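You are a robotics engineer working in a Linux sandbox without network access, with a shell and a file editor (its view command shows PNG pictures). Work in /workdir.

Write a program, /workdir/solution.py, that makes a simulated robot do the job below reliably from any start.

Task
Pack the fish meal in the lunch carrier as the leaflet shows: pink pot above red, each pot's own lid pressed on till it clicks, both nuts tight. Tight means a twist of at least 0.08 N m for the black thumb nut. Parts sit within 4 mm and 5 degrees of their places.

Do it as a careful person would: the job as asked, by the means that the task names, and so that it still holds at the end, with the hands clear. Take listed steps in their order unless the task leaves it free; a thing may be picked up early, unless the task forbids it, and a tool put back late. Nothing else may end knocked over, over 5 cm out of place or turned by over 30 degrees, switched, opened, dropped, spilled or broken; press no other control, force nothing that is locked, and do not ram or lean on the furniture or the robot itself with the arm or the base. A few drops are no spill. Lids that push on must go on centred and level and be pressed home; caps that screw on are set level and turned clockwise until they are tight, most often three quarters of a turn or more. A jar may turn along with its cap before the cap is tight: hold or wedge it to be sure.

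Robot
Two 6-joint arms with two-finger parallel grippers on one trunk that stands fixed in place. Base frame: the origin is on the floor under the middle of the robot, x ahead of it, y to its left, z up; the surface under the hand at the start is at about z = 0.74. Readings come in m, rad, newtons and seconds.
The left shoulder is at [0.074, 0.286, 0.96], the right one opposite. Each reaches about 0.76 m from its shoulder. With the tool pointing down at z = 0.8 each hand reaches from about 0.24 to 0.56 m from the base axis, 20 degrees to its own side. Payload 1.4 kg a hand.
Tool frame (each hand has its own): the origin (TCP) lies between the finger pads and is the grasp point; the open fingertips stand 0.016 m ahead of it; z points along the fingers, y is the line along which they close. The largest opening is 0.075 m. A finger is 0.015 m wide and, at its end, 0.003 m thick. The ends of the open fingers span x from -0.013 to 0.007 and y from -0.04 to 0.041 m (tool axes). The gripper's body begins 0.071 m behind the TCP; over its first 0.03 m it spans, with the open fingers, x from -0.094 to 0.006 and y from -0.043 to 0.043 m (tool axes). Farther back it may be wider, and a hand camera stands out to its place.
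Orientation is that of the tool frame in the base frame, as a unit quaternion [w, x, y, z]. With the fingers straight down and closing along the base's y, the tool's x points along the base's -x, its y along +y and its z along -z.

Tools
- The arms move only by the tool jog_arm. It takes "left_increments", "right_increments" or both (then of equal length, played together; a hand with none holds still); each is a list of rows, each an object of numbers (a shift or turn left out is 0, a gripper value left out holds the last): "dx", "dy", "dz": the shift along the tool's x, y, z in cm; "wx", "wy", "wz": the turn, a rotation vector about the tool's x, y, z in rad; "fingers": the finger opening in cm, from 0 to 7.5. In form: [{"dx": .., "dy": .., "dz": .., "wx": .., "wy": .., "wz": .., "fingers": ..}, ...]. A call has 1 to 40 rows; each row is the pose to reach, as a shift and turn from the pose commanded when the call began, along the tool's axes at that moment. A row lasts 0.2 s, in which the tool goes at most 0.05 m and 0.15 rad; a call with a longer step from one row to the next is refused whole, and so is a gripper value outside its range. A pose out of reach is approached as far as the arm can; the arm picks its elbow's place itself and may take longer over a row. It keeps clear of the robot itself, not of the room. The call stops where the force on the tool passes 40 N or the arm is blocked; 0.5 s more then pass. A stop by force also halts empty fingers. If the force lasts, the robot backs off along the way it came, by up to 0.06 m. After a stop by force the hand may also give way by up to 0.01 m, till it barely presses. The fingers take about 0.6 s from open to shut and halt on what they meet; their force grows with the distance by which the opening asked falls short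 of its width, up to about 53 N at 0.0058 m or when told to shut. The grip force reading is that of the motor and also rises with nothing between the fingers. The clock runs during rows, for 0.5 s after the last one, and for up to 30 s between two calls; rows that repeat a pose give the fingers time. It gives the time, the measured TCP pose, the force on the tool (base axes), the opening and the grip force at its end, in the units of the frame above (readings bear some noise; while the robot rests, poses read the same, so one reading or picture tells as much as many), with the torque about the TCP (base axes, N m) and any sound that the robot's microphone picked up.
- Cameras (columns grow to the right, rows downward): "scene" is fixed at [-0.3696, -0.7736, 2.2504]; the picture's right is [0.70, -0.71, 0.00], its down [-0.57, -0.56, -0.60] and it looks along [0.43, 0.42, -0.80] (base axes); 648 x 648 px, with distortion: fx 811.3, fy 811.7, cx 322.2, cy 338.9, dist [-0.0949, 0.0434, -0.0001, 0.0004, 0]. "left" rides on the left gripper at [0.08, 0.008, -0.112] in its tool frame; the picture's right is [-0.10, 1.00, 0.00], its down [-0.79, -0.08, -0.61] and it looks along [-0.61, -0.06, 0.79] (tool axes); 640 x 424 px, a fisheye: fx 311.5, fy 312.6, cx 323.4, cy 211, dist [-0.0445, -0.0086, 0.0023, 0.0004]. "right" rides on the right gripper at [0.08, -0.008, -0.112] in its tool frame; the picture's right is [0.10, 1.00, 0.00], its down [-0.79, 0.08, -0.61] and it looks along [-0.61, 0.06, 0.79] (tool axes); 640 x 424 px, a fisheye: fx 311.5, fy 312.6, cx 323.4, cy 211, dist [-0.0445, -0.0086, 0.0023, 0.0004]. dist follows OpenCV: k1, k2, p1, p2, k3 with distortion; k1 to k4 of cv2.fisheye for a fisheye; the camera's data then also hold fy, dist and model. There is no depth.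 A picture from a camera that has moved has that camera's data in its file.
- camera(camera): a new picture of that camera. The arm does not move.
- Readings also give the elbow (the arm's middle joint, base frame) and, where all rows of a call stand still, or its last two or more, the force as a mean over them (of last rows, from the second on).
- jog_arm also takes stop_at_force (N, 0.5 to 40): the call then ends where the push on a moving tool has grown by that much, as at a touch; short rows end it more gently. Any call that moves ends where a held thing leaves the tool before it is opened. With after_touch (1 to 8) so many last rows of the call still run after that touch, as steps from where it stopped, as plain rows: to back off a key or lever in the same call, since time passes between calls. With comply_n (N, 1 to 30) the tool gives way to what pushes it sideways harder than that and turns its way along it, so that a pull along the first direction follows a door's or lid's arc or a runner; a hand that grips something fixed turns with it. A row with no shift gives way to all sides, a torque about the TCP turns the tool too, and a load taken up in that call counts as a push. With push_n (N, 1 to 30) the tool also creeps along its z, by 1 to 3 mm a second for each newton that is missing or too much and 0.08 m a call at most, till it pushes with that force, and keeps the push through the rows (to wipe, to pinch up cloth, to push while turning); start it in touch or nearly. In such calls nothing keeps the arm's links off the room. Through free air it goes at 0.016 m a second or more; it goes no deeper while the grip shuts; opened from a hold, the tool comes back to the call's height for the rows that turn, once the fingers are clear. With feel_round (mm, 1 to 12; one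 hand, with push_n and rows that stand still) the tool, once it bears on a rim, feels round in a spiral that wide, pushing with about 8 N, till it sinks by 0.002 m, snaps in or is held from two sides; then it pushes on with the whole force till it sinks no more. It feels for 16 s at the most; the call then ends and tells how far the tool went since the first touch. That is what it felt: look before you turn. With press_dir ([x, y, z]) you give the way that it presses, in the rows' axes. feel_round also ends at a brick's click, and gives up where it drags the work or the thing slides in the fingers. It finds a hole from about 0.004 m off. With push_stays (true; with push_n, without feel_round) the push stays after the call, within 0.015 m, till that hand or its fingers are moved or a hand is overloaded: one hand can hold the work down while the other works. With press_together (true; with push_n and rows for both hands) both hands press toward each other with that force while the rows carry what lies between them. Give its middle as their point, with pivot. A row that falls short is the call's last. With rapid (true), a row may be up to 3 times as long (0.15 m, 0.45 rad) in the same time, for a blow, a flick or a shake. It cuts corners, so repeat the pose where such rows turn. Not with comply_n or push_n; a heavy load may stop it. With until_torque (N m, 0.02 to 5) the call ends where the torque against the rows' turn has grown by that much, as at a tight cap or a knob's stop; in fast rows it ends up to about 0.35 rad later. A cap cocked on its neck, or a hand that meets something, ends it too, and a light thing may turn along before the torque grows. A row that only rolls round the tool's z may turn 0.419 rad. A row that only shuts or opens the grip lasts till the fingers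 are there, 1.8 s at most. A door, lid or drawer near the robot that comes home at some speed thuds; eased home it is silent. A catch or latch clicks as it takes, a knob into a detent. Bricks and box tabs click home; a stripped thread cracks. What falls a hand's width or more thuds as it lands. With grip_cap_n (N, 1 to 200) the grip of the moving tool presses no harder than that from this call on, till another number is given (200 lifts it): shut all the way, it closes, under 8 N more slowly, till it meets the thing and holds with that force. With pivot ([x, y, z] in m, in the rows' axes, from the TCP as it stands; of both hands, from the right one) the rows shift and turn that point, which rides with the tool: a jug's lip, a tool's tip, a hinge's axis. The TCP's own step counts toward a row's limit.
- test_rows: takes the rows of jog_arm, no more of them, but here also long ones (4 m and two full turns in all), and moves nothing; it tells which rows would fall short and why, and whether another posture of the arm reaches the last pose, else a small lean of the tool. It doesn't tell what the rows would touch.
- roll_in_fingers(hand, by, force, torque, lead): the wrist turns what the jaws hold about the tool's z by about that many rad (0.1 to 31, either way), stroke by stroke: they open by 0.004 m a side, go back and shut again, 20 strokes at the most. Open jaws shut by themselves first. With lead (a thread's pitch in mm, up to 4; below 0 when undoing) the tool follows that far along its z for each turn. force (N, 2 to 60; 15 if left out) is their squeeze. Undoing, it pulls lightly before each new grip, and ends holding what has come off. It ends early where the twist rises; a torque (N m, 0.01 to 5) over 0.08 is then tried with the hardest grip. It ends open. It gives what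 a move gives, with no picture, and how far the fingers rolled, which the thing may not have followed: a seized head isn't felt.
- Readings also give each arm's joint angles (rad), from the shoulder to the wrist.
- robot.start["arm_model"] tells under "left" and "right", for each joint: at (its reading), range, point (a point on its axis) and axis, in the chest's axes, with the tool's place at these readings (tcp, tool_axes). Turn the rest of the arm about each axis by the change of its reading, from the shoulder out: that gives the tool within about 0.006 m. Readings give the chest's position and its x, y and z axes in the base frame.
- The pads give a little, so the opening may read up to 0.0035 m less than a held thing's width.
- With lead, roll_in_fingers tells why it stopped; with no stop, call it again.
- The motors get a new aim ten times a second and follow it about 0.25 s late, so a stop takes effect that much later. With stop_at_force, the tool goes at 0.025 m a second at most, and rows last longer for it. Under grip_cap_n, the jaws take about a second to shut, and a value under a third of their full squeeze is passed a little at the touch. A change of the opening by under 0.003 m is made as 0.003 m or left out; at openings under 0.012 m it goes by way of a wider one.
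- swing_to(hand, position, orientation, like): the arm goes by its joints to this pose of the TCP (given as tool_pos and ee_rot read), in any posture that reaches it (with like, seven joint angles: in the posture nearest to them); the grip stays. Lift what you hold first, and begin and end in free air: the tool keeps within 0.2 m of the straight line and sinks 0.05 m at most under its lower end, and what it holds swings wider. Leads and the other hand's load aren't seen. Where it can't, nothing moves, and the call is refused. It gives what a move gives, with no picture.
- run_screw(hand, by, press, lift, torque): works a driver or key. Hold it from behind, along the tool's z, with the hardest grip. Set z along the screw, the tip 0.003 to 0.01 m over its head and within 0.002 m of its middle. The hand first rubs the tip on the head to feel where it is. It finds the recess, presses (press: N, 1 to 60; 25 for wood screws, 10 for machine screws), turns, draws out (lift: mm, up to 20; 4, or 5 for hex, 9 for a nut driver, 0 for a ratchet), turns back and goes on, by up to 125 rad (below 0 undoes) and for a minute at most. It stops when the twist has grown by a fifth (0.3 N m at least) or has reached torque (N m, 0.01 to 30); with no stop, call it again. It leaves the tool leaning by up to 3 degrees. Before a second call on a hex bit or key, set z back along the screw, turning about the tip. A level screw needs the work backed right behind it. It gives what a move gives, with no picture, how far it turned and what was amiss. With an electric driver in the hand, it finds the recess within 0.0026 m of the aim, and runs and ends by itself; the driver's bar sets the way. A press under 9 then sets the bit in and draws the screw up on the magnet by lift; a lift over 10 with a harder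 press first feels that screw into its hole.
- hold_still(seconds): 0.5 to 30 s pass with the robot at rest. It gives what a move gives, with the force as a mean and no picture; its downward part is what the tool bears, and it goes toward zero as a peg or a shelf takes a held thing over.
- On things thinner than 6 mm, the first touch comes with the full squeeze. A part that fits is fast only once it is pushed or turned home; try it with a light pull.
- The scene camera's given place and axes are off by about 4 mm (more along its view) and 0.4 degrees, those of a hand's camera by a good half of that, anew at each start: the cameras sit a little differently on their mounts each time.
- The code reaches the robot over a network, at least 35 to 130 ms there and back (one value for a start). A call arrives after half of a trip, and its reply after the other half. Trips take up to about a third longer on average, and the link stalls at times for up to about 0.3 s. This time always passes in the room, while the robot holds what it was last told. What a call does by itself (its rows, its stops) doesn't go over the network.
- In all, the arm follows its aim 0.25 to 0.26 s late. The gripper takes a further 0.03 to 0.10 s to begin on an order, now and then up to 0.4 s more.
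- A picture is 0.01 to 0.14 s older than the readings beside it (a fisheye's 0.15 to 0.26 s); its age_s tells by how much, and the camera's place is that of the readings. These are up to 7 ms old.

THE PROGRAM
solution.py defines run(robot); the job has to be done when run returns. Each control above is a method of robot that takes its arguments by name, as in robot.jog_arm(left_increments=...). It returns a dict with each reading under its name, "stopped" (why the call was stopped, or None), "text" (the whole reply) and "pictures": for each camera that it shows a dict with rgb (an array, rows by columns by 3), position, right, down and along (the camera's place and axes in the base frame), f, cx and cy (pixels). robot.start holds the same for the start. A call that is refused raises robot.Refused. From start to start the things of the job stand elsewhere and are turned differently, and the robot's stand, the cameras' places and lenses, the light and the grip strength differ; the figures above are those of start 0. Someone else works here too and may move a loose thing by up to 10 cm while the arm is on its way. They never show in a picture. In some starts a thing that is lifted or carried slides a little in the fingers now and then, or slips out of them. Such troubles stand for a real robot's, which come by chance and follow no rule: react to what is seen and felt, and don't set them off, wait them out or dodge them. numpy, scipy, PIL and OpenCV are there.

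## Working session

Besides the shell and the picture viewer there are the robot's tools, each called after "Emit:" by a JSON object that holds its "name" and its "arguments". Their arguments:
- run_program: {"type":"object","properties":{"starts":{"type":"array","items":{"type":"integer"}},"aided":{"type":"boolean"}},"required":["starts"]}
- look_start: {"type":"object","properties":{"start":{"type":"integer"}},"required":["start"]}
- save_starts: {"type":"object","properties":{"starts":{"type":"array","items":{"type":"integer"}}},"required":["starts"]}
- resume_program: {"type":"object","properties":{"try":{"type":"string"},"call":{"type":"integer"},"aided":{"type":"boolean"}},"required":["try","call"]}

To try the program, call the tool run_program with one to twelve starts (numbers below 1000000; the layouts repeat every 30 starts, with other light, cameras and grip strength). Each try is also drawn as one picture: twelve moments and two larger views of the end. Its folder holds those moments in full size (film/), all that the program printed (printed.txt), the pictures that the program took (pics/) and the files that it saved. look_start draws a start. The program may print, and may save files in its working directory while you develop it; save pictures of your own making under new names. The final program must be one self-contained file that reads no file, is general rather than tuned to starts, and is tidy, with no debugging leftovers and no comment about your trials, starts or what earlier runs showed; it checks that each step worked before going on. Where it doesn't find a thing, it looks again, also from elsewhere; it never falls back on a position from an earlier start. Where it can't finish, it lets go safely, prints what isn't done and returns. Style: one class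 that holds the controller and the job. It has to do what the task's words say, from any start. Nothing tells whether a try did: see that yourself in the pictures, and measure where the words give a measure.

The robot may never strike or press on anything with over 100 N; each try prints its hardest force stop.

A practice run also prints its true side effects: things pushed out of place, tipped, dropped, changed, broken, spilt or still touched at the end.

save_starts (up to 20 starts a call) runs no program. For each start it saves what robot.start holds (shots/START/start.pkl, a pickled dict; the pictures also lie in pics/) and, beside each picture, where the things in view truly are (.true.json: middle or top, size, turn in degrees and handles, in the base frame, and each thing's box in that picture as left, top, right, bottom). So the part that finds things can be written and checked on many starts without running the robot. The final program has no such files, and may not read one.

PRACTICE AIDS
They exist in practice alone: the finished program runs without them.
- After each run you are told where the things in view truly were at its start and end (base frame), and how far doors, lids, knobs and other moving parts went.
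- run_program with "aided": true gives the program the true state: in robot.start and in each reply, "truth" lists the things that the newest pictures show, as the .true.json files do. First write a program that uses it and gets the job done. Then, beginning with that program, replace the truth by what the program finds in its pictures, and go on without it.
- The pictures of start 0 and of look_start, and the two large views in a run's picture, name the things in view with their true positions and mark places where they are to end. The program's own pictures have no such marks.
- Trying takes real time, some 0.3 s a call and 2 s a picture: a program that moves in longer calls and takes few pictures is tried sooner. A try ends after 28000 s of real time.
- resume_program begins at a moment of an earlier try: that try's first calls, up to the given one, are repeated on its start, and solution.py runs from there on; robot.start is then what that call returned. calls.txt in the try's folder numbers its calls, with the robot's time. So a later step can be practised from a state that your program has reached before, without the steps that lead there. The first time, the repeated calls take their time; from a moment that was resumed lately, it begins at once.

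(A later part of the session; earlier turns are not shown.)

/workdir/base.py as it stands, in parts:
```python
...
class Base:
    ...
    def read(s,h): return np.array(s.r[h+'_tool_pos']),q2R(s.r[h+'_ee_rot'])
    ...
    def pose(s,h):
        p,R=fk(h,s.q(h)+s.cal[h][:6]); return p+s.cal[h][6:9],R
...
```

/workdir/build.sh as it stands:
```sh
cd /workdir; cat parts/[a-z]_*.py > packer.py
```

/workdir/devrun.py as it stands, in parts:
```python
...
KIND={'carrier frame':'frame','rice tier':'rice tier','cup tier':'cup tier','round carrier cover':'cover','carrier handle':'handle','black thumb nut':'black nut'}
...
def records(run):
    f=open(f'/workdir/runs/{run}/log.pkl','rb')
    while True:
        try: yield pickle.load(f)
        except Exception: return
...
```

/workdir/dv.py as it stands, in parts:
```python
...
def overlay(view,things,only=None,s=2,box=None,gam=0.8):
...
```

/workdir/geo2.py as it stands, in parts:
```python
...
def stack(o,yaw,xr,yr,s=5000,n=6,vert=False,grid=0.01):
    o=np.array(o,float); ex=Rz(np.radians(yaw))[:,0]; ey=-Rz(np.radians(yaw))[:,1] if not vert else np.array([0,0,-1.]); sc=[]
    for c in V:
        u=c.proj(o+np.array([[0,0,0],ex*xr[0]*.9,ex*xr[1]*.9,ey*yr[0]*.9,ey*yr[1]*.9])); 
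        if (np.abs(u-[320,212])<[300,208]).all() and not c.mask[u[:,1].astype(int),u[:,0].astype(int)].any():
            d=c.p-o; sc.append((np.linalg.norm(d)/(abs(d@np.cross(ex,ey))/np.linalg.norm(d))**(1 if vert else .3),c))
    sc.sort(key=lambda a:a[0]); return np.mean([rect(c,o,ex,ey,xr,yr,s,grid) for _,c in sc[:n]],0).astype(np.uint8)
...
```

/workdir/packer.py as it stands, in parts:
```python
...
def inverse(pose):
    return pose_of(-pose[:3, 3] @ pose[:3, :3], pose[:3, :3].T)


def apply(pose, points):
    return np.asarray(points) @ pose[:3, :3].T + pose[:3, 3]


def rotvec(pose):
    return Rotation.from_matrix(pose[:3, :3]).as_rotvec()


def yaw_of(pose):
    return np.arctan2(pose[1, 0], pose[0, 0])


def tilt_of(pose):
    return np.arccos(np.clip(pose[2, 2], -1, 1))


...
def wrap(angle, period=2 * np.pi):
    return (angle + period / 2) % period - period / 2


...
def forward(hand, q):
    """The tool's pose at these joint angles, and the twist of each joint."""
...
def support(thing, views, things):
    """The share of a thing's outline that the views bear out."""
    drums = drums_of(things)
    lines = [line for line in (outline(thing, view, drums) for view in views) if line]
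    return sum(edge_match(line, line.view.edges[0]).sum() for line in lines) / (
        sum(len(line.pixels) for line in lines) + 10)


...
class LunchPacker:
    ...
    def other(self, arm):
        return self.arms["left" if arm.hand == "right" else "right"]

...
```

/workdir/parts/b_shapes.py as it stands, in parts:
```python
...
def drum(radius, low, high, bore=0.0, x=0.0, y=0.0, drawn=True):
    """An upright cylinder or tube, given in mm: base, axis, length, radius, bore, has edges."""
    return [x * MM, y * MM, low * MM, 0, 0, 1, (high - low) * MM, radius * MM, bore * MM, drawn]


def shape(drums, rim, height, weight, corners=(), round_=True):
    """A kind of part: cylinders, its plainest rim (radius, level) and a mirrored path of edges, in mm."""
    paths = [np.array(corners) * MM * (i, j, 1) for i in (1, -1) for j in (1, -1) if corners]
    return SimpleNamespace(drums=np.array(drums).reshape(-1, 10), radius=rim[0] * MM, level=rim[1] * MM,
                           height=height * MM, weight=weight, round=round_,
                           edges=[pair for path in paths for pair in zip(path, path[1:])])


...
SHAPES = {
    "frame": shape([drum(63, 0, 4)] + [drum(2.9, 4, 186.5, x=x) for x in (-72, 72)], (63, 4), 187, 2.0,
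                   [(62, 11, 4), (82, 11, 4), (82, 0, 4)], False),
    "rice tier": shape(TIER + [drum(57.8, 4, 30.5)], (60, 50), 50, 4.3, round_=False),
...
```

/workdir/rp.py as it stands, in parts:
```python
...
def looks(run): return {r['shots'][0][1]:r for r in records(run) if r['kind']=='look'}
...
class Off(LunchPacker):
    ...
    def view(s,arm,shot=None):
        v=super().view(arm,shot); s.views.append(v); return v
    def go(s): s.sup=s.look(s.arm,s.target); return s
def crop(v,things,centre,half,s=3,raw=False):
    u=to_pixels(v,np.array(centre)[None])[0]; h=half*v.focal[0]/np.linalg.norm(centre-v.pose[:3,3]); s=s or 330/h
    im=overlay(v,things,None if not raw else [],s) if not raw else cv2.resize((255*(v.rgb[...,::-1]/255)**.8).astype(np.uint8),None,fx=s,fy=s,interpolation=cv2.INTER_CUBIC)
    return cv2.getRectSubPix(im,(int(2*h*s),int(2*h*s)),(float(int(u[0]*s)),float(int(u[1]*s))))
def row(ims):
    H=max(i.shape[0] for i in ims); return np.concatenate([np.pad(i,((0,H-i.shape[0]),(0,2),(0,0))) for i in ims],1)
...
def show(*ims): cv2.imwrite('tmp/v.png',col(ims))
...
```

```bash
cd /workdir; cat > t16.py <<'E'
from rp import *
np.set_printoptions(precision=2,suppress=True,linewidth=220,formatter={'float':lambda x:'%5.2f'%x})
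R=[]
for run in ('019_start0','019_start3','019_start9','019_start12'):
  C=[r for r in records(run) if r['kind']=='call']
  for p,a,b in zip(C,C[1:],C[2:]):
    if a['control']=='jog_arm':
        h='left' if 'left_increments' in a['args'] else 'right'; o='right' if h=='left' else 'left'
        n,last=a['args'][h+'_increments']
        T0,T1=forward(h,p['arms'][h][0])[0],forward(h,a['arms'][h][0])[0]
        S0,S1=forward(h,a['arms'][h][1])[0],forward(h,b['arms'][h][1])[0]
        O0,O1=forward(o,p['arms'][o][0])[0],forward(o,a['arms'][o][0])[0]
        J=np.delete(a['reply'][h+'_joint angles'],2)
        R.append((n,'fingers' in last,np.linalg.norm((S1-S0)[:3,3])*1e3,*((T1-T0)[:3,3]*1e3),*(rotvec(T1@inverse(T0))*1e3),*((S1-S0)[:3,3]*1e3),*((O1-O0)[:3,3]*1e3),*((J-a['arms'][h][0])*1e3)))
R=np.array(R)
for name,m in (('still',(R[:,2]<1e-6)),('<0.4',(R[:,2]>1e-6)&(R[:,2]<.4)),('<0.8',(R[:,2]>.4)&(R[:,2]<.8)),('<1.5',(R[:,2]>.8)&(R[:,2]<1.5)),('<3',(R[:,2]>1.5)&(R[:,2]<3))):
    print(name,m.sum(),'dT sd',R[m,3:6].std(0),'drot sd',R[m,6:9].std(0),'dT-dS sd',(R[m,3:6]-R[m,9:12]).std(0),'other',R[m,12:15].std(0),'J-q',R[m,15:].std(0))
m=R[:,2]<1e-6
print(R[m][:25,3:9])
E
python3 t16.py; cat fric.py | head -40
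```

```text
still 235 dT sd [ 0.77  0.61  1.03] drot sd [ 2.77  3.34  2.13] dT-dS sd [ 0.77  0.61  1.03] other [ 0.02  0.04  0.02] J-q [ 0.75  1.05  1.37  1.48  1.03  0.95]
<0.4 48 dT sd [ 0.40  0.46  0.41] drot sd [ 2.34  2.76  2.57] dT-dS sd [ 0.42  0.43  0.42] other [ 0.03  0.03  0.03] J-q [ 0.64  0.94  1.49  1.54  0.98  0.96]
<0.8 312 dT sd [ 0.66  0.64  0.77] drot sd [ 2.81  2.91  2.96] dT-dS sd [ 0.55  0.51  0.73] other [ 0.02  0.04  0.01] J-q [ 0.75  1.03  1.39  1.47  1.08  1.06]
<1.5 394 dT sd [ 0.87  0.86  0.99] drot sd [ 3.29  2.99  3.58] dT-dS sd [ 0.64  0.61  0.84] other [ 0.03  0.04  0.03] J-q [ 0.71  0.98  1.40  1.38  1.07  1.04]
<3 428 dT sd [ 0.92  0.87  1.35] drot sd [ 3.59  3.38  3.81] dT-dS sd [ 0.72  0.69  1.27] other [ 0.02  0.04  0.01] J-q [ 0.73  1.02  1.42  1.42  1.08  1.02]
[[ 0.60 -1.00  0.50  2.00 -4.00 -0.01]
 [ 0.00  0.00  0.00  0.00  0.00  0.00]
 [ 0.00 -0.00  0.00 -0.00 -2.00  0.00]
 [ 0.20  0.70 -0.20  2.00  0.00  2.00]
 [ 0.00  0.00  0.00  0.00  0.00  0.00]
 [ 0.20  0.10  0.60  0.00 -2.00  2.00]
 [-0.10 -0.00 -0.10 -0.00 -0.00  0.00]
 [-0.50 -0.20  0.30 -1.96  2.02 -2.02]
 [-0.20 -0.10 -1.00  0.00  0.00 -0.00]
 [-0.70  0.20 -0.80 -4.08 -1.54 -0.91]
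 [ 4.30 -3.40  4.80 -10.51 -12.83 -1.02]
 [ 0.00  0.00  0.00  0.00  0.00  0.00]
 [ 0.00  0.20 -0.00 -1.90  0.53 -0.33]
 [-0.60 -0.10 -0.10 -5.70  1.59 -1.00]
 [ 0.10 -0.20  0.10 -2.41 -1.39 -0.31]
 [-2.60 -0.90 -0.20 -2.94  9.04 -5.06]
 [ 0.30 -0.00 -0.30 -2.49 -1.70 -0.79]
 [-1.00  1.30 -0.10  4.88  2.67  0.66]
 [ 0.00  0.00  0.00  0.00  0.00  0.00]
 [-0.10  0.50 -0.60  2.93  0.25  5.19]
 [ 0.00 -0.10 -0.10  0.00  0.00  0.00]
 [-0.90  0.10  0.40 -1.98  4.01 -0.02]
 [-0.40 -0.60 -1.40  2.64 -1.64  0.94]
 [-0.30 -0.50 -0.50 -3.75  3.30  1.05]
 [-0.30  0.30 -0.50 -2.08  1.28 -2.05]]
from base import *
def replay(run,cmd=None):
    L=pickle.load(open(f'runs/{run}/log.pkl','rb')); cmd=cmd or {}; out=[]; prev=None
    for n,k,r in L:
        if n=='swing_to': cmd[k['hand']]=(np.array(k['position']),q2R(k['orientation'])); h=k['hand']
        elif n=='jog_arm':
            h='left' if 'left_increments' in k else 'right'; row=k[h+'_increments'][-1]
            if h not in cmd: prev=r; continue
            p,R=cmd[h]; cmd[h]=(p+R@[row['dx'],row['dy'],row['dz']]/100,R@rv([row['wx'],row['wy'],row['wz']]))
        else: continue
        q=ik(h,np.array(r[h+'_tool_pos']),q2R(r[h+'_ee_rot']))
        if prev is not None and 'reach' not in r['text']: out.append(dict(h=h,n=n,qc=ik(h,*cmd[h]),q=q,q0=ik(h,np.array(prev[h+'_tool_pos']),q2R(prev[h+'_ee_rot'])),r=r,k=k))
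        prev=r
    return out
if __name__=='__main__':
    D=replay('010_start12')
    np.set_printoptions(precision=0,linewidth=200,formatter={'float':lambda x:'%5.0f'%x})
    for d in [d for d in D if d['h']=='right'][:75]: print(d['n'][:3],'%2d'%len(d['k'].get('right_increments',[])),(d['q']-d['q0'])*1e3,(d['qc']-d['q'])*1e3,d['r']['right_gripper_width'])
```

```bash
cd /workdir; cat > t16.py <<'E'
from rp import *
np.set_printoptions(precision=2,suppress=True,linewidth=220,formatter={'float':lambda x:'%5.1f'%x})
C=[r for r in records('019_start0') if r['kind']=='call']
for p,a,b in zip(C,C[1:],C[2:]):
    if 125<=a['n']<=163:
        h='left'; J=lambda a:np.delete(a['reply'][h+'_joint angles'],2)
        print(a['n'],a['control'][:3],'dcmd',(b['arms'][h][1]-a['arms'][h][1])*1e3,'dJ',(J(a)-J(p))*1e3,'J-q',(J(a)-a['arms'][h][0])*1e3,'pos',(forward(h,J(a))[0][:3,3]-a['reply'][h+'_tool_pos'])*1e3,rotvec(forward(h,J(a))[0]@inverse(forward(h,a['arms'][h][0])[0]))*1e3)
print(a['reply'])
E
python3 t16.py
```

```text
125 jog dcmd [  1.3   0.5   0.1   1.0   0.3  -2.4] dJ [  3.0   0.0   3.0  -2.0   0.0   0.0] J-q [ -0.3  -0.4  -1.5   1.5   0.7   0.4] pos [  0.2   0.1   0.5] [  0.1  -0.6   0.9]
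126 cam dcmd [  0.0   0.0   0.0   0.0   0.0   0.0] dJ [  0.0   0.0   0.0   0.0   0.0   0.0] J-q [ -0.3  -0.4  -1.5   1.5   0.7   0.4] pos [  0.2   0.1   0.5] [  0.1  -0.6   0.9]
127 cam dcmd [  0.0   0.0   0.0   0.0   0.0   0.0] dJ [  0.0   0.0   0.0   0.0   0.0   0.0] J-q [ -0.3  -0.4  -1.5   1.5   0.7   0.4] pos [  0.2   0.1   0.5] [  0.1  -0.6   0.9]
128 jog dcmd [ -1.9  -2.5  16.1 -14.0   0.8   0.8] dJ [ -2.0   0.0  16.0 -12.0   0.0  -2.0] J-q [ -0.8   0.2  -1.9   1.0   0.9  -0.4] pos [  0.5   0.2   0.4] [  0.4  -1.1   0.8]
129 jog dcmd [ -0.5  -1.3  -1.7   0.6   1.3  -0.5] dJ [  0.0   2.0   2.0  -2.0   0.0   0.0] J-q [ -0.7   0.7   0.9  -0.2   1.0  -0.3] pos [  0.1   0.5  -0.5] [  1.7   0.4   0.8]
130 jog dcmd [ -0.4  -2.2  -1.2   1.0   1.3  -0.4] dJ [  2.0  -2.0   0.0  -5.0   1.0  -1.0] J-q [  0.5  -1.1   0.3  -1.3   0.5   0.3] pos [  0.1  -0.2   0.4] [ -1.1  -1.9  -0.0]
131 jog dcmd [ -0.9  -2.1  -1.6   3.3   0.4   0.5] dJ [ -2.0   0.0   0.0   1.0   0.0  -2.0] J-q [ -0.6  -1.8   1.3  -1.3  -1.0  -0.6] pos [  0.1   0.1   0.3] [ -1.7  -0.8  -0.2]
132 jog dcmd [ -0.4  -2.5  -1.0   2.8  -0.5   1.2] dJ [  2.0  -2.0   2.0   0.0   0.0   0.0] J-q [  0.3  -2.4   3.1  -2.6  -1.4  -1.6] pos [ -0.3  -0.1   0.1] [ -1.7  -0.8  -2.2]
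133 jog dcmd [ -1.0  -1.7  -1.1   2.0  -0.7   0.6] dJ [ -5.0  -1.0   0.0   0.0  -1.0  -2.0] J-q [ -0.4  -0.3   1.0   0.2   1.9   0.2] pos [  0.0   0.6  -0.2] [  1.9  -0.4   1.2]
134 jog dcmd [  1.6   0.1  -2.3   3.6   1.9   2.9] dJ [  5.0   1.0  -6.0  13.0   1.0   4.0] J-q [  0.8  -1.4   0.4  -0.1  -0.7   0.5] pos [ -0.3  -0.3   0.4] [ -1.3  -0.4  -0.6]
135 cam dcmd [  0.0   0.0   0.0   0.0   0.0   0.0] dJ [  0.0   0.0   0.0   0.0   0.0   0.0] J-q [  0.8  -1.4   0.4  -0.1  -0.7   0.5] pos [ -0.3  -0.3   0.4] [ -1.3  -0.4  -0.6]
136 cam dcmd [  0.0   0.0   0.0   0.0   0.0   0.0] dJ [  0.0   0.0   0.0   0.0   0.0   0.0] J-q [  0.8  -1.4   0.4  -0.1  -0.7   0.5] pos [ -0.3  -0.3   0.4] [ -1.3  -0.4  -0.6]
137 jog dcmd [ -3.1   2.0  -2.1   0.3  -8.7  -4.6] dJ [ -2.0  -1.0   0.0  -2.0  -1.0   0.0] J-q [  0.9   0.8  -3.4   2.1   1.9   2.1] pos [  0.2  -0.4   0.6] [  0.4  -1.2   1.7]
138 jog dcmd [ -1.3   2.0  -2.7  -1.7  -3.0  -1.2] dJ [ -1.0   1.0  -5.0   3.0   0.0   0.0] J-q [  1.1  -0.0   0.4  -1.7   1.9   1.4] pos [  0.1  -0.3  -0.0] [  0.1  -2.0   0.8]
139 jog dcmd [ -0.6   0.9   2.6  -5.8  -3.0  -1.6] dJ [ -4.0   0.0   0.0   0.0 -13.0  -7.0] J-q [  0.2   0.2  -0.5  -0.6   1.6   1.1] pos [  0.3  -0.0   0.1] [  0.3  -1.5   1.4]
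140 jog dcmd [  1.3   1.1   2.1  -5.1   4.6   2.4] dJ [  2.0   0.0   0.0  -3.0   4.0   1.0] J-q [ -0.8  -2.2   1.0  -0.8  -0.5   0.4] pos [  0.1   0.2   0.5] [ -1.8  -1.2   0.9]
141 jog dcmd [ -0.5  -0.4   3.0  -3.5   0.9   1.4] dJ [  3.0   0.0   0.0  -2.0   7.0   4.0] J-q [ -0.6   1.5  -2.3   1.2   0.6  -1.2] pos [  0.5   0.1   0.1] [  1.1  -0.2  -0.3]
142 jog dcmd [ -2.2   1.8   1.0  -1.0  -2.6  -2.0] dJ [ -3.0   0.0   2.0  -5.0  -2.0   0.0] J-q [ -0.3  -0.4  -0.6   1.3   0.4   0.0] pos [ -0.0   0.2   0.3] [  0.5  -0.0   0.5]
143 jog dcmd [ -0.2   0.7   0.8   2.0  -1.5  -1.3] dJ [ -2.0   2.0   0.0   0.0  -2.0   0.0] J-q [ -0.6  -0.0   1.0  -0.3  -0.2   1.4] pos [ -0.1   0.2  -0.3] [ -0.2   0.8   1.8]
144 cam dcmd [  0.0   0.0   0.0   0.0   0.0   0.0] dJ [  0.0   0.0   0.0   0.0   0.0   0.0] J-q [ -0.6  -0.0   1.0  -0.3  -0.2   1.4] pos [ -0.1   0.2  -0.3] [ -0.2   0.8   1.8]
145 cam dcmd [  0.0   0.0   0.0   0.0   0.0   0.0] dJ [  0.0   0.0   0.0   0.0   0.0   0.0] J-q [ -0.6  -0.0   1.0  -0.3  -0.2   1.4] pos [ -0.1   0.2  -0.3] [ -0.2   0.8   1.8]
146 jog dcmd [ -4.9  -4.4   4.3  -1.0   0.6   2.3] dJ [ -2.0  -2.0   2.0   0.0   0.0  -2.0] J-q [ -0.8  -1.1   1.9  -0.7  -1.7  -0.5] pos [ -0.2   0.2  -0.1] [ -1.1   1.0  -0.3]
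147 jog dcmd [ -1.0  -2.4   3.6   0.3  -1.3   1.0] dJ [  0.0   0.0   1.0   0.0   2.0   4.0] J-q [ -0.4  -1.1  -0.3   0.3   0.4  -0.7] pos [  0.2   0.2   0.5] [ -0.2  -1.2  -0.1]
148 jog dcmd [ -0.8  -2.4   1.7   0.9  -1.2  -1.5] dJ [  0.0   0.0   0.0  -2.0  -2.0   0.0] J-q [ -0.6  -0.9  -0.7  -1.6  -1.6  -0.9] pos [  0.4  -0.4   0.6] [ -2.9  -1.6  -0.8]
149 jog dcmd [ -0.9  -2.2   1.5   1.0  -1.2  -1.6] dJ [ -1.0   0.0   2.0   0.0   0.0  -2.0] J-q [ -0.6   0.7  -2.3   0.6  -0.9  -0.0] pos [  0.4  -0.2   0.4] [ -1.3  -0.3   0.2]
150 jog dcmd [ -0.3  -1.3  -0.6   2.3  -0.8   0.1] dJ [  1.0   0.0   2.0   2.0   0.0   2.0] J-q [ -0.9   1.2  -0.2   1.8  -1.4   0.7] pos [ -0.3   0.3  -0.5] [  0.6   3.1   1.1]
151 jog dcmd [ -1.1  -1.0  -0.6   1.8  -1.0  -0.7] dJ [ -1.0   0.0  -2.0   2.0   0.0  -2.0] J-q [  1.2  -0.4  -0.2   0.1   0.9  -0.8] pos [ -0.1  -0.2   0.2] [  0.5  -1.0  -1.6]
152 jog dcmd [  0.7  -2.0   0.6  -0.4   0.3  -0.4] dJ [  0.0  -6.0   9.0  -4.0   0.0   0.0] J-q [  0.0   0.1  -0.4   0.5  -0.3  -1.6] pos [ -0.0   0.0   0.1] [  0.4   0.1  -1.6]
153 cam dcmd [  0.0   0.0   0.0   0.0   0.0   0.0] dJ [  0.0   0.0   0.0   0.0   0.0   0.0] J-q [  0.0   0.1  -0.4   0.5  -0.3  -1.6] pos [ -0.0   0.0   0.1] [  0.4   0.1  -1.6]
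154 cam dcmd [  0.0   0.0   0.0   0.0   0.0   0.0] dJ [  0.0   0.0   0.0   0.0   0.0   0.0] J-q [  0.0   0.1  -0.4   0.5  -0.3  -1.6] pos [ -0.0   0.0   0.1] [  0.4   0.1  -1.6]
155 jog dcmd [  0.7  -0.6   0.6  -0.3   1.6   6.3] dJ [  0.0   0.0   0.0   0.0   0.0   0.0] J-q [  0.2   0.3  -1.0   0.9  -0.2  -1.4] pos [ -0.0  -0.1   0.2] [  0.4   0.1  -1.6]
156 jog dcmd [  0.6   1.7  -4.9   2.4   0.6   3.0] dJ [  0.0   0.0   0.0   0.0   0.0   7.0] J-q [ -0.6  -0.0  -0.5   0.3  -1.2   0.5] pos [  0.0  -0.0   0.1] [ -1.2   0.6   0.6]
157 jog dcmd [  0.1   1.5  -4.6   2.1   0.0  -0.0] dJ [  3.0   1.0  -4.0   4.0   0.0   0.0] J-q [ -0.6   1.2  -0.9   0.5  -1.9   0.1] pos [  0.0  -0.1  -0.2] [ -0.9   1.8   0.0]
158 jog dcmd [ -1.7   1.7  -2.4  -0.2  -0.4  -0.3] dJ [ -3.0  -1.0  -1.0   1.0  -1.0  -2.0] J-q [  1.0  -1.5   1.0  -0.6   0.9  -0.6] pos [ -0.2  -0.1   0.3] [  0.1  -1.5  -1.2]
159 jog dcmd [  1.1   0.6  -0.7  -1.5   1.9   0.5] dJ [ -2.0   1.0  -6.0   2.0   0.0   0.0] J-q [ -0.4   1.0  -0.5  -0.2   1.0  -1.7] pos [  0.3   0.2  -0.2] [  1.5  -0.6  -0.8]
160 jog dcmd [  1.5   1.5   2.0  -2.5   2.0  -0.1] dJ [  0.0   0.0   0.0  -2.0   0.0   0.0] J-q [  0.1   0.0   0.3  -2.0   1.2  -1.2] pos [  0.4  -0.1  -0.0] [  0.2  -2.1  -0.8]
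161 jog dcmd [  1.8   1.0   2.5  -2.3   2.1   0.1] dJ [  2.0   0.0   0.0   0.0   0.0   2.0] J-q [  0.2   1.3  -1.3   0.4   0.1   1.7] pos [  0.1  -0.3  -0.1] [ -0.2   0.5   1.4]
162 cam dcmd [  0.0   0.0   0.0   0.0   0.0   0.0] dJ [  0.0   0.0   0.0   0.0   0.0   0.0] J-q [  0.2   1.3  -1.3   0.4   0.1   1.7] pos [  0.1  -0.3  -0.1] [ -0.2   0.5   1.4]
163 cam dcmd [  0.0   0.0   0.0   0.0   0.0   0.0] dJ [  0.0   0.0   0.0   0.0   0.0   0.0] J-q [  0.2   1.3  -1.3   0.4   0.1   1.7] pos [  0.1  -0.3  -0.1] [ -0.2   0.5   1.4]
{'stopped': None, 't': 1111.1, 'left_tool_pos': [0.3159, 0.3228, 0.9769], 'left_ee_rot': [-0.017, 0.041, 0.999, 0.011], 'left_ft_force': [-0.9, -0.4, -0.3], 'left_mean force': [-1.09, -0.24, -0.34], 'left_ft_torque': [-0.03, -0.03, 0.0], 'left_gripper_width': 0.0136, 'left_grasp_force': 0.1, 'left_joint angles': [-0.051, 0.136, 0.0, 1.698, 1.339, 1.595, -0.131], 'left_elbow': [0.1159, 0.3029, 1.222], 'right_tool_pos': [0.4055, -0.2315, 0.7897], 'right_ee_rot': [0.134, -0.086, 0.987, 0.017], 'right_ft_force': [-0.5, -0.9, 0.0], 'right_mean force': [-0.34, 0.12, 0.02], 'right_ft_torque': [-0.02, -0.05, -0.03], 'right_gripper_width': 0.0596, 'right_grasp_force': 0.0, 'right_joint angles': [0.19, 0.464, 0.0, 2.051, 0.358, 1.564, 0.017], 'right_elbow': [0.1958, -0.2739, 1.1959], "left joints allow a turn about the tool's z of": [1.92, -2.269], 'chest position': [-0.0001, -0.0002, 0.96], 'chest axes': [[1.0, 0.0, 0.0], [0.0, 1.0, 0.0], [0.0, 0.0, 1.0]]}
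```

```bash
cd /workdir
python3 - <<'E'
import re
s=open('parts/b_shapes.py').read()
s=s.replace('''    "frame": shape([drum(63, 0, 4)] + [drum(2.9, 4, 186.5, x=x) for x in (-72, 72)], (63, 4), 187, 2.0,
                   [(62, 11, 4), (82, 11, 4), (82, 0, 4)], False),''','''    "frame": shape([drum(63, 0, 8)] + [drum(2.65, *ends, x=x) for x in (-72, 72) for ends in ((8, 170), (170, 186.5))],
                   (63, 8), 187, 2.0, [(62, 11, 8), (81, 11, 8), (81, 0, 8)], False),''')
open('parts/b_shapes.py','w').write(s)
E
sh build.sh; grep -n "look l" runs/019_start3/live.txt | cut -c1-250 | sed -n 1,30p; python3 - <<'E'
from rp import *
o=Off('019_start3',29); print(o.T[:3])
E
```

```text
21:[90 164s]   look l #23 rice tier sup 0.42 moved [1.4 0.9 0.2] 0.1 z 743.8 tilt 0.4 || T [-9.4  3.1 -0.2] tilt 0 (3s)
23:[94 167s]   look l #24 rice tier sup 0.44 moved [-1.3  0.7 -1.4] 0.1 z 742.4 tilt 0.4 || T [-10.6   3.8  -1.6] tilt 0 (2s)
26:[107 178s]   look l #25 rice tier sup 0.41 moved [-0.3  0.   1.2] 0.1 z 743.6 tilt 0.3 || T [-10.9   3.8  -0.4] tilt 0 (3s)
28:[110 181s]   look l #26 - sup 0.43 | held 0.43 [ 1.2  0.9 -0.8] [0.6 0.  1.8] tilt 0.7 (2s)
29:[113 188s]   look l #27 frame sup 0.39 moved [ 2.8 -0.7 -0.4] 0.3 z 742.5 tilt 0.2 | held 0.45 [0.2 0.  0.3] [-0.3  0.1  0.3] tilt 0.4 miss [ -3.7  -0.1 191.4] side 4.0 || T [-6.5  3.6  3. ] tilt 0 rel [-2.4 -4.4  2.9] htilt 1 (5s)
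31:[118 192s]   look l #29 frame sup 0.42 moved [ 0.1 -1.4  0.9] 0.6 z 743.5 tilt 0.1 | held 0.46 [-0.   0.1  0.1] [-0.1 -0.  -0. ] tilt 0.0 miss [  1.    1.2 153.4] side 1.9 || T [-6.6  2.1  4. ] tilt 0 rel [-1.1 -3.   2.9] htilt 1 (4s)
33:[122 194s]   look l #31 frame sup 0.42 moved [-1.1 -0.2 -1.2] 0.4 z 742.2 tilt 0.3 | held 0.46 [ 0.  -0.1  0.1] [ 0.1  0.  -0. ] tilt 0.3 miss [  0.9   0.2 151. ] side 1.5 || T [-7.6  1.7  2.7] tilt 0 rel [-2.  -3.2  2.5] htilt 0 (5s)
35:[128 199s]   look l #33 frame sup 0.43 moved [-0.7 -0.3  1.6] -0.1 z 743.9 tilt 0.4 | held 0.45 [-0.  -0.1  0.1] [ 0.1  0.2 -0.2] tilt 0.3 miss [  0.1   0.6 144.9] side 0.9 || T [-7.9  1.3  4.3] tilt 0 rel [-1.3 -3.   0.4] htilt 1 (5s)
37:[136 205s]   look l #35 frame sup 0.44 moved [0.1 0.8 0.3] -0.2 z 744.1 tilt 0.4 | held 0.44 [-0.   0.1 -0.1] [-0.1 -0.2  0.1] tilt 0.3 miss [  0.6  -0.2 145.8] side 0.6 || T [-8.3  2.   4.6] tilt 0 rel [-1.6 -3.   1.3] htilt 1 (4s)
40:[145 212s]   look l #37 frame sup 0.43 moved [ 0.4 -0.7 -0.5] -0.4 z 743.6 tilt 0.8 | held 0.44 [-0.3 -0.8 -1. ] [ 0.9 -0.1 -0.2] tilt 2.2 miss [  1.4  -2.7 141.5] side 1.9 || T [-7.   2.   3.1] tilt 1 rel [-2.1 -1.8  1. ] htilt 2 (5s)
42:[150 216s]   look l #39 frame sup 0.44 moved [-0.5  0.6  0.6] -0.0 z 744.2 tilt 0.4 | held 0.45 [0.1 0.3 0.5] [-0.2  0.1 -0.1] tilt 0.7 miss [  2.    1.6 158.5] side 2.7 || T [-8.5  2.1  4.7] tilt 0 rel [-1.  -3.2  1. ] htilt 1 (4s)
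44:[155 220s]   look l #41 frame sup 0.43 moved [-0.4 -0.5 -0.1] -0.0 z 744.1 tilt 0.5 | held 0.45 [0.  0.3 0.2] [-0.5 -0.1  0.3] tilt 0.7 miss [  0.2   0.5 153.9] side 0.5 || T [-8.9  1.4  4.6] tilt 0 rel [-1.  -2.5  1.3] htilt 1 (5s)
46:[163 226s]   look l #43 frame sup 0.44 moved [1.1 0.1 1.5] 0.2 z 745.6 tilt 0.3 | held 0.45 [0.1 0.3 0. ] [-0.2  0.1  0.2] tilt 0.2 miss [ -1.9  -0.5 148.2] side 2.3 || T [-7.5  1.8  6.1] tilt 0 rel [-0.8 -2.1 -0.3] htilt 1 (5s)
48:[168 229s]   look l #45 frame sup 0.44 moved [-0.3 -0.   0.6] -0.3 z 746.1 tilt 0.2 | held 0.44 [-0.  -0.2  0.2] [ 0.1  0.1 -0.1] tilt 0.2 miss [  0.5  -0.7 145.4] side 0.9 || T [-7.7  1.9  6.6] tilt 0 rel [-0.3 -1.9 -1.1] htilt 0 (4s)
50:[176 236s]   look l #47 frame sup 0.42 moved [ 0.3 -0.2 -0.9] 0.4 z 745.2 tilt 0.2 | held 0.45 [0.1 0.1 0.1] [-0.1  0.   0. ] tilt 0.0 miss [ -0.1   0.3 148.2] side 0.8 || T [-7.5  1.8  5.7] tilt 0 rel [-1.  -2.  -0.3] htilt 1 (5s)
52:[185 243s]   look l #49 frame sup 0.43 moved [ 0.1  1.4 -0.5] 0.1 z 744.7 tilt 0.5 | held 0.46 [0. 0. 0.] [-0.  0.  0.] tilt 0.1 miss [  0.4  -0.3 148. ] side 0.4 || T [-7.3  2.7  5.2] tilt 0 rel [-1.4 -3.1  0.4] htilt 1 (4s)
55:[194 250s]   look l #51 frame sup 0.44 moved [-0.8 -0.4 -1.3] -0.3 z 743.5 tilt 0.4 | held 0.44 [-0.3 -0.8 -1.1] [ 1.  -0.1 -0.3] tilt 1.6 miss [  1.9  -2.5 143.2] side 2.6 || T [-8.   2.6  3. ] tilt 0 rel [-0.7 -3.3  1.6] htilt 1 (5s)
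57:[199 253s]   look l #53 frame sup 0.45 moved [-0.3 -1.4 -0.3] -0.1 z 743.2 tilt 0.3 | held 0.45 [0.1 0.4 0.7] [-0.5 -0.1  0.2] tilt 0.7 miss [  0.4   2.9 159.7] side 2.7 || T [-8.6  1.2  3.7] tilt 0 rel [-1.3 -2.8  1.2] htilt 1 (4s)
59:[203 256s]   look l #55 frame sup 0.44 moved [0.5 0.4 1.3] 0.7 z 744.4 tilt 0.2 | held 0.45 [0.1 0.1 0.2] [-0.1  0.1 -0. ] tilt 0.8 miss [ -1.2  -0.4 152.7] side 2.3 || T [-7.9  2.   4.9] tilt 0 rel [-1.8 -2.9  0.2] htilt 1 (6s)
61:[207 258s]   look l #57 frame sup 0.45 moved [ 0.2 -0.5  1. ] -0.8 z 745.4 tilt 0.1 | held 0.45 [ 0.   0.1 -0. ] [-0.1 -0.   0.1] tilt 0.4 miss [ -0.6   0.5 147.5] side 1.3 || T [-7.8  1.6  5.9] tilt 0 rel [-1.4 -1.7 -0. ] htilt 1 (6s)
63:[211 261s]   look l #59 frame sup 0.44 moved [ 0.8  1.8 -1. ] 0.3 z 744.5 tilt 0.5 | held 0.44 [0.1 0.1 0.1] [-0.3 -0.1  0.2] tilt 0.3 miss [ -0.3   0.1 146.9] side 0.6 || T [-7.1  2.6  5. ] tilt 0 rel [-1.2 -2.8  0.4] htilt 1 (6s)
66:[221 269s]   look l #61 frame sup 0.43 moved [-0.7 -1.2 -1.9] 0.1 z 742.6 tilt 0.6 | held 0.45 [-0.3 -0.5 -0.2] [ 0.6 -0.2 -0. ] tilt 1.6 miss [  1.8  -3.3 143.1] side 2.9 || T [-8.4  2.3  2.1] tilt 1 rel [-2.  -3.5  2.6] htilt 1 (5s)
68:[226 273s]   look l #63 frame sup 0.43 moved [ 0.1  0.3 -0.3] 0.4 z 742.2 tilt 0.4 | held 0.45 [0.  0.2 0.1] [-0.1  0.2 -0.3] tilt 0.9 miss [ -0.3   1.6 157.4] side 1.2 || T [-7.7  1.7  2.7] tilt 0 rel [-2.  -3.4  2.9] htilt 1 (5s)
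70:[229 274s]   look l #65 frame sup 0.44 moved [ 0.3 -0.8  1.5] 0.0 z 743.7 tilt 0.3 | held 0.44 [-0.  0.  0.] [-0.   0.  -0.1] tilt 0.6 miss [ -0.9   1.6 153.1] side 1.4 || T [-7.5  1.2  4.2] tilt 0 rel [-1.8 -3.1  1.6] htilt 1 (5s)
72:[235 279s]   look l #67 frame sup 0.43 moved [-1.6 -0.6  1.1] -0.8 z 744.9 tilt 0.3 | held 0.44 [0.1 0.2 0.1] [-0.3 -0.1  0.2] tilt 0.7 miss [  0.7   0.6 147.3] side 1.7 || T [-8.8  0.7  5.4] tilt 0 rel [-1.  -2.  -0.2] htilt 1 (4s)
74:[242 284s]   look l #69 frame sup 0.45 moved [1.2 1.6 0.4] 0.3 z 745.3 tilt 0.3 | held 0.44 [0.1 0.1 0.1] [-0.1  0.1  0. ] tilt 0.3 miss [ -0.6  -1.  144.8] side 1.8 || T [-7.8  2.1  5.8] tilt 0 rel [-1.5 -2.7  0.3] htilt 1 (5s)
76:[251 291s]   look l #71 frame sup 0.43 moved [-0.1  0.  -0.5] 0.1 z 744.8 tilt 0.4 | held 0.45 [0.  0.  0.1] [-0.   0.1 -0. ] tilt 0.1 miss [  0.1  -0.2 147.6] side 0.2 || T [-7.7  2.   5.3] tilt 0 rel [-0.6 -2.7  0.1] htilt 1 (4s)
79:[260 298s]   look l #73 frame sup 0.44 moved [-0.7 -0.4 -1.6] -0.3 z 743.2 tilt 0.3 | held 0.44 [-0.2 -0.8 -1. ] [ 1.1  0.1 -0.2] tilt 1.5 miss [  1.7  -2.6 143.1] side 2.4 || T [-8.5  1.8  2.7] tilt 0 rel [-1.  -2.4  1.6] htilt 1 (4s)
81:[265 302s]   look l #75 frame sup 0.42 moved [ 0.5 -0.4 -0.6] 0.1 z 742.5 tilt 0.4 | held 0.44 [0.1 0.5 0.4] [-0.5 -0.1  0.1] tilt 0.7 miss [  0.1   1.5 158.6] side 1.1 || T [-8.2  1.3  3. ] tilt 0 rel [-0.8 -2.4  2.1] htilt 1 (5s)
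83:[268 310s]   look l #77 - sup 0.42 | held 0.42 [-0.2  0.3 -0. ] [-0.2 -0.3 -0. ] tilt 0.7 (2s)
[{'name': 'carrier frame', 'centre': [0.347, -0.005, 0.833], 'size': [0.164, 0.126, 0.187], 'yaw': -47.0, 'tilt': 0, 'foot_top_z': [0.74, 0.927]}, {'name': 'rice tier', 'centre': [0.349, -0.001, 0.923], 'size': [0.162, 0.122, 0.05], 'yaw': -45.0, 'tilt': 1, 'foot_top_z': [0.897, 0.949]}, {'name': 'cup tier', 'centre': [0.564, 0.23, 0.769], 'size': [0.162, 0.122, 0.05], 'yaw': -42.0, 'tilt': 0, 'foot_top_z': [0.744, 0.794]}]
```

```bash
cd /workdir; cat > t17.py <<'E'
"""replay looks at the carrier; compare with truth"""
from rp import *
import sys,time
def tr(o,t):
    c=[x for x in o.T if devrun.KIND.get(x['name'],x['name'])==t.name]
    return min(c,key=lambda x:np.linalg.norm(np.array(x['centre'])-t.pose[:3,3])) if c else None
mid=lambda t:apply(t.pose,[0,0,t.shape.height/2])
def test(run,ks,cls=Off):
    for k in ks:
        t0=time.time(); o=cls(run,k).go(); f,h=o.target,o.arm.held; a,b=tr(o,f),tr(o,h)
        if not(a and b): continue
        print(run[4:],k,'sup %.2f %.2f'%(o.sup,support(h,o.views,o.things)),'rel',np.round((mid(h)-b['centre']-mid(f)+a['centre'])*1e3,1),
          'dyaw %.1f'%(wrap(yaw_of(h.pose)-yaw_of(f.pose)-(b['yaw']-a['yaw'])*DEG,np.pi)/DEG),'fyaw %.1f (%d)'%(wrap(yaw_of(f.pose),np.pi)/DEG,a['yaw']),'z %.1f tilt %.1f'%(f.pose[2,3]*1e3,tilt_of(f.pose)/DEG),'%.1fs'%(time.time()-t0),flush=True)
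if __name__=='__main__':
    for run in ('019_start3','019_start9','019_start0','019_start12'):
        L=looks(run); ks=[k for k in L if len(L[k]['shots'])==2][:6]
        test(run,ks)
E
python3 t17.py
```

```text
start3 27 sup 0.38 0.45 rel [-0.1  0.9  2.3] dyaw -1.1 fyaw -46.2 (-47) z 743.1 tilt 0.3 0.4s
start3 29 sup 0.41 0.46 rel [-0.9 -4.1  4.9] dyaw -2.8 fyaw -43.7 (-47) z 741.5 tilt 0.4 0.3s
start3 31 sup 0.41 0.45 rel [-0.7 -2.5  1.7] dyaw -2.5 fyaw -44.7 (-47) z 743.1 tilt 0.4 0.3s
start3 33 sup 0.42 0.43 rel [-0.8 -2.9  2.2] dyaw -2.7 fyaw -44.2 (-47) z 742.2 tilt 0.5 0.3s
start3 35 sup 0.43 0.44 rel [-0.3 -2.7  1.9] dyaw -2.3 fyaw -44.9 (-47) z 743.6 tilt 0.6 0.3s
start3 37 sup 0.42 0.43 rel [-2.4 -3.6  2. ] dyaw -1.3 fyaw -45.0 (-47) z 742.7 tilt 0.6 0.3s
start9 27 sup 0.39 0.43 rel [ 0.2 -6.   3.8] dyaw -3.0 fyaw -42.0 (135) z 739.0 tilt 0.2 0.3s
start9 29 sup 0.42 0.42 rel [ 0.3 -4.7  2.3] dyaw -2.0 fyaw -43.5 (135) z 740.6 tilt 0.2 0.3s
start9 31 sup 0.43 0.43 rel [-0.4 -4.1  2.9] dyaw -1.6 fyaw -43.4 (135) z 740.1 tilt 0.5 0.3s
start9 33 sup 0.44 0.44 rel [-1.2 -5.4  3.3] dyaw -3.6 fyaw -41.8 (135) z 739.5 tilt 0.8 0.3s
start9 35 sup 0.45 0.41 rel [ 0.3 -4.4  2. ] dyaw -2.9 fyaw -42.6 (135) z 740.3 tilt 0.4 0.3s
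start9 37 sup 0.44 0.43 rel [-1.4 -5.   4. ] dyaw -3.9 fyaw -41.7 (135) z 739.3 tilt 0.9 0.3s
start0 27 sup 0.51 0.47 rel [-0.1 -0.  -0.1] dyaw -1.2 fyaw -46.2 (133) z 743.4 tilt 0.7 0.3s
start0 29 sup 0.51 0.47 rel [ 0.2  0.1 -0. ] dyaw -0.5 fyaw -47.2 (133) z 743.1 tilt 0.2 0.3s
start0 31 sup 0.52 0.47 rel [0.5 0.  0.2] dyaw -0.4 fyaw -47.0 (133) z 742.9 tilt 0.4 0.3s
start0 33 sup 0.51 0.47 rel [ 0.8 -0.4 -1.1] dyaw -0.4 fyaw -47.0 (133) z 743.7 tilt 0.3 0.3s
start0 35 sup 0.50 0.46 rel [ 0.4  0.3 -0.6] dyaw -0.3 fyaw -47.1 (133) z 742.9 tilt 0.3 0.3s
start0 37 sup 0.51 0.46 rel [ 0.6 -0.3 -0.9] dyaw -0.6 fyaw -46.5 (133) z 743.8 tilt 0.5 0.3s
start12 27 sup 0.47 0.45 rel [ 1.1 -0.8 -1.4] dyaw -1.4 fyaw -47.1 (132) z 743.5 tilt 0.5 0.3s
start12 29 sup 0.49 0.45 rel [ 0.4  0.2 -0.5] dyaw -0.7 fyaw -47.8 (132) z 743.5 tilt 0.4 0.4s
start12 31 sup 0.49 0.45 rel [ 1.7  0.8 -1.4] dyaw -0.5 fyaw -48.1 (132) z 743.1 tilt 0.5 0.3s
start12 33 sup 0.50 0.43 rel [ 0.5  0.3 -1.2] dyaw -0.3 fyaw -48.5 (132) z 742.9 tilt 0.3 0.3s
start12 35 sup 0.47 0.43 rel [ 1.2  0.8 -0.9] dyaw -0.1 fyaw -48.2 (132) z 743.2 tilt 0.3 0.3s
start12 37 sup 0.41 0.44 rel [ 0.2 -1.8 -2.4] dyaw -0.1 fyaw -48.2 (132) z 744.1 tilt 0.3 0.3s
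```

```bash
cd /workdir; python3 - <<'E'
from rp import *
o=Off('019_start9',33).go(); c=o.stack[0].pose[:3,3]+[0,0,.1]
v,w=o.views
show(row([overlay(v,o.things,o.stack+[o.arm.held],2.2,(130,20,520,340)),crop(w,o.things,c,.15,0)]),row([cv2.resize(v.rgb[20:340,130:520,::-1],None,fx=2.2,fy=2.2,interpolation=cv2.INTER_CUBIC),crop(w,o.things,c,.15,0,True)]))
E
```

```text
(no output)
```

View /workdir/tmp/v.png

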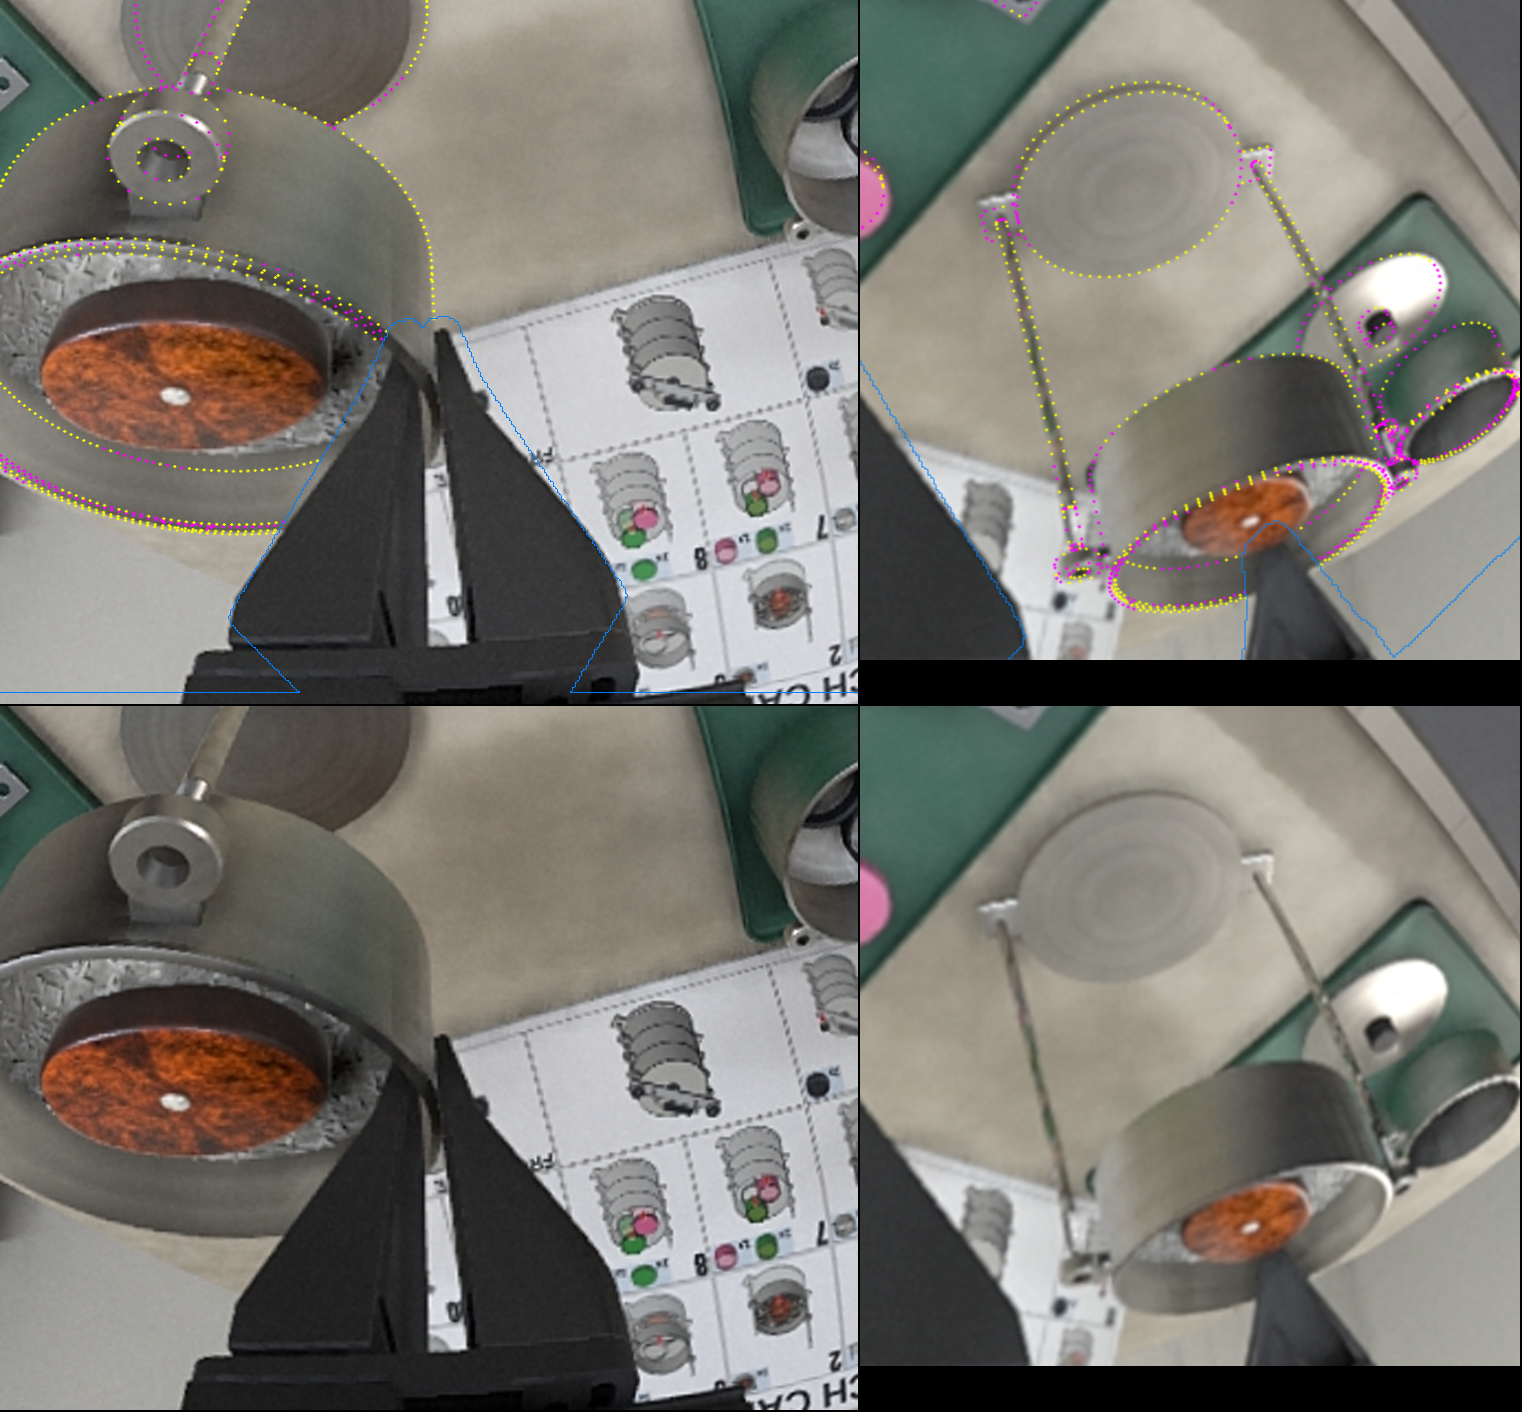

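```bash
cd /workdir; cat > t18.py <<'E'
from rp import *
o=Off('019_start9',33); v=o.view(o.arm); w=o.view(o.other(o.arm))
def ef2(rgb):
    image = cv2.GaussianBlur(rgb.astype(np.float32), (0, 0), 0.8)
    image = image - 0.9*cv2.GaussianBlur(image, (0, 0), 3)
    dx, dy = cv2.Sobel(image, -1, 1, 0, scale=1 / 8), cv2.Sobel(image, -1, 0, 1, scale=1 / 8)
    field = np.dstack([(dx * dx - dy * dy).sum(2), (2 * dx * dy).sum(2)])
    power = np.linalg.norm(field, axis=2)
    return field / (cv2.dilate(power, np.ones((3, 3))) + 9)[..., None]
def ef3(rgb):
    image = cv2.GaussianBlur(rgb.astype(np.float32), (0, 0), 0.8)
    dx, dy = cv2.Sobel(image, -1, 1, 0, scale=1 / 8), cv2.Sobel(image, -1, 0, 1, scale=1 / 8)
    field = np.dstack([(dx * dx - dy * dy).sum(2), (2 * dx * dy).sum(2)])
    power = np.linalg.norm(field, axis=2)
    slope=np.sqrt(power); ridge=np.maximum(slope-cv2.morphologyEx(slope,cv2.MORPH_OPEN,np.ones((5,5))),0)**2
    return field * (ridge/(power+1e-6) / (cv2.dilate(ridge, np.ones((3, 3))) + 4))[..., None]
f=lambda e:cv2.resize(np.uint8(255*np.linalg.norm(e,axis=2).clip(0,1))[0:200,140:380,None].repeat(3,2),None,fx=3,fy=3,interpolation=cv2.INTER_NEAREST)
show(row([cv2.resize(v.rgb[0:200,140:380,::-1],None,fx=3,fy=3,interpolation=cv2.INTER_CUBIC),f(v.edges[0])]),row([f(ef2(v.rgb)),f(ef3(v.rgb))]))
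E
python3 t18.py
```

```text
(no output)
```

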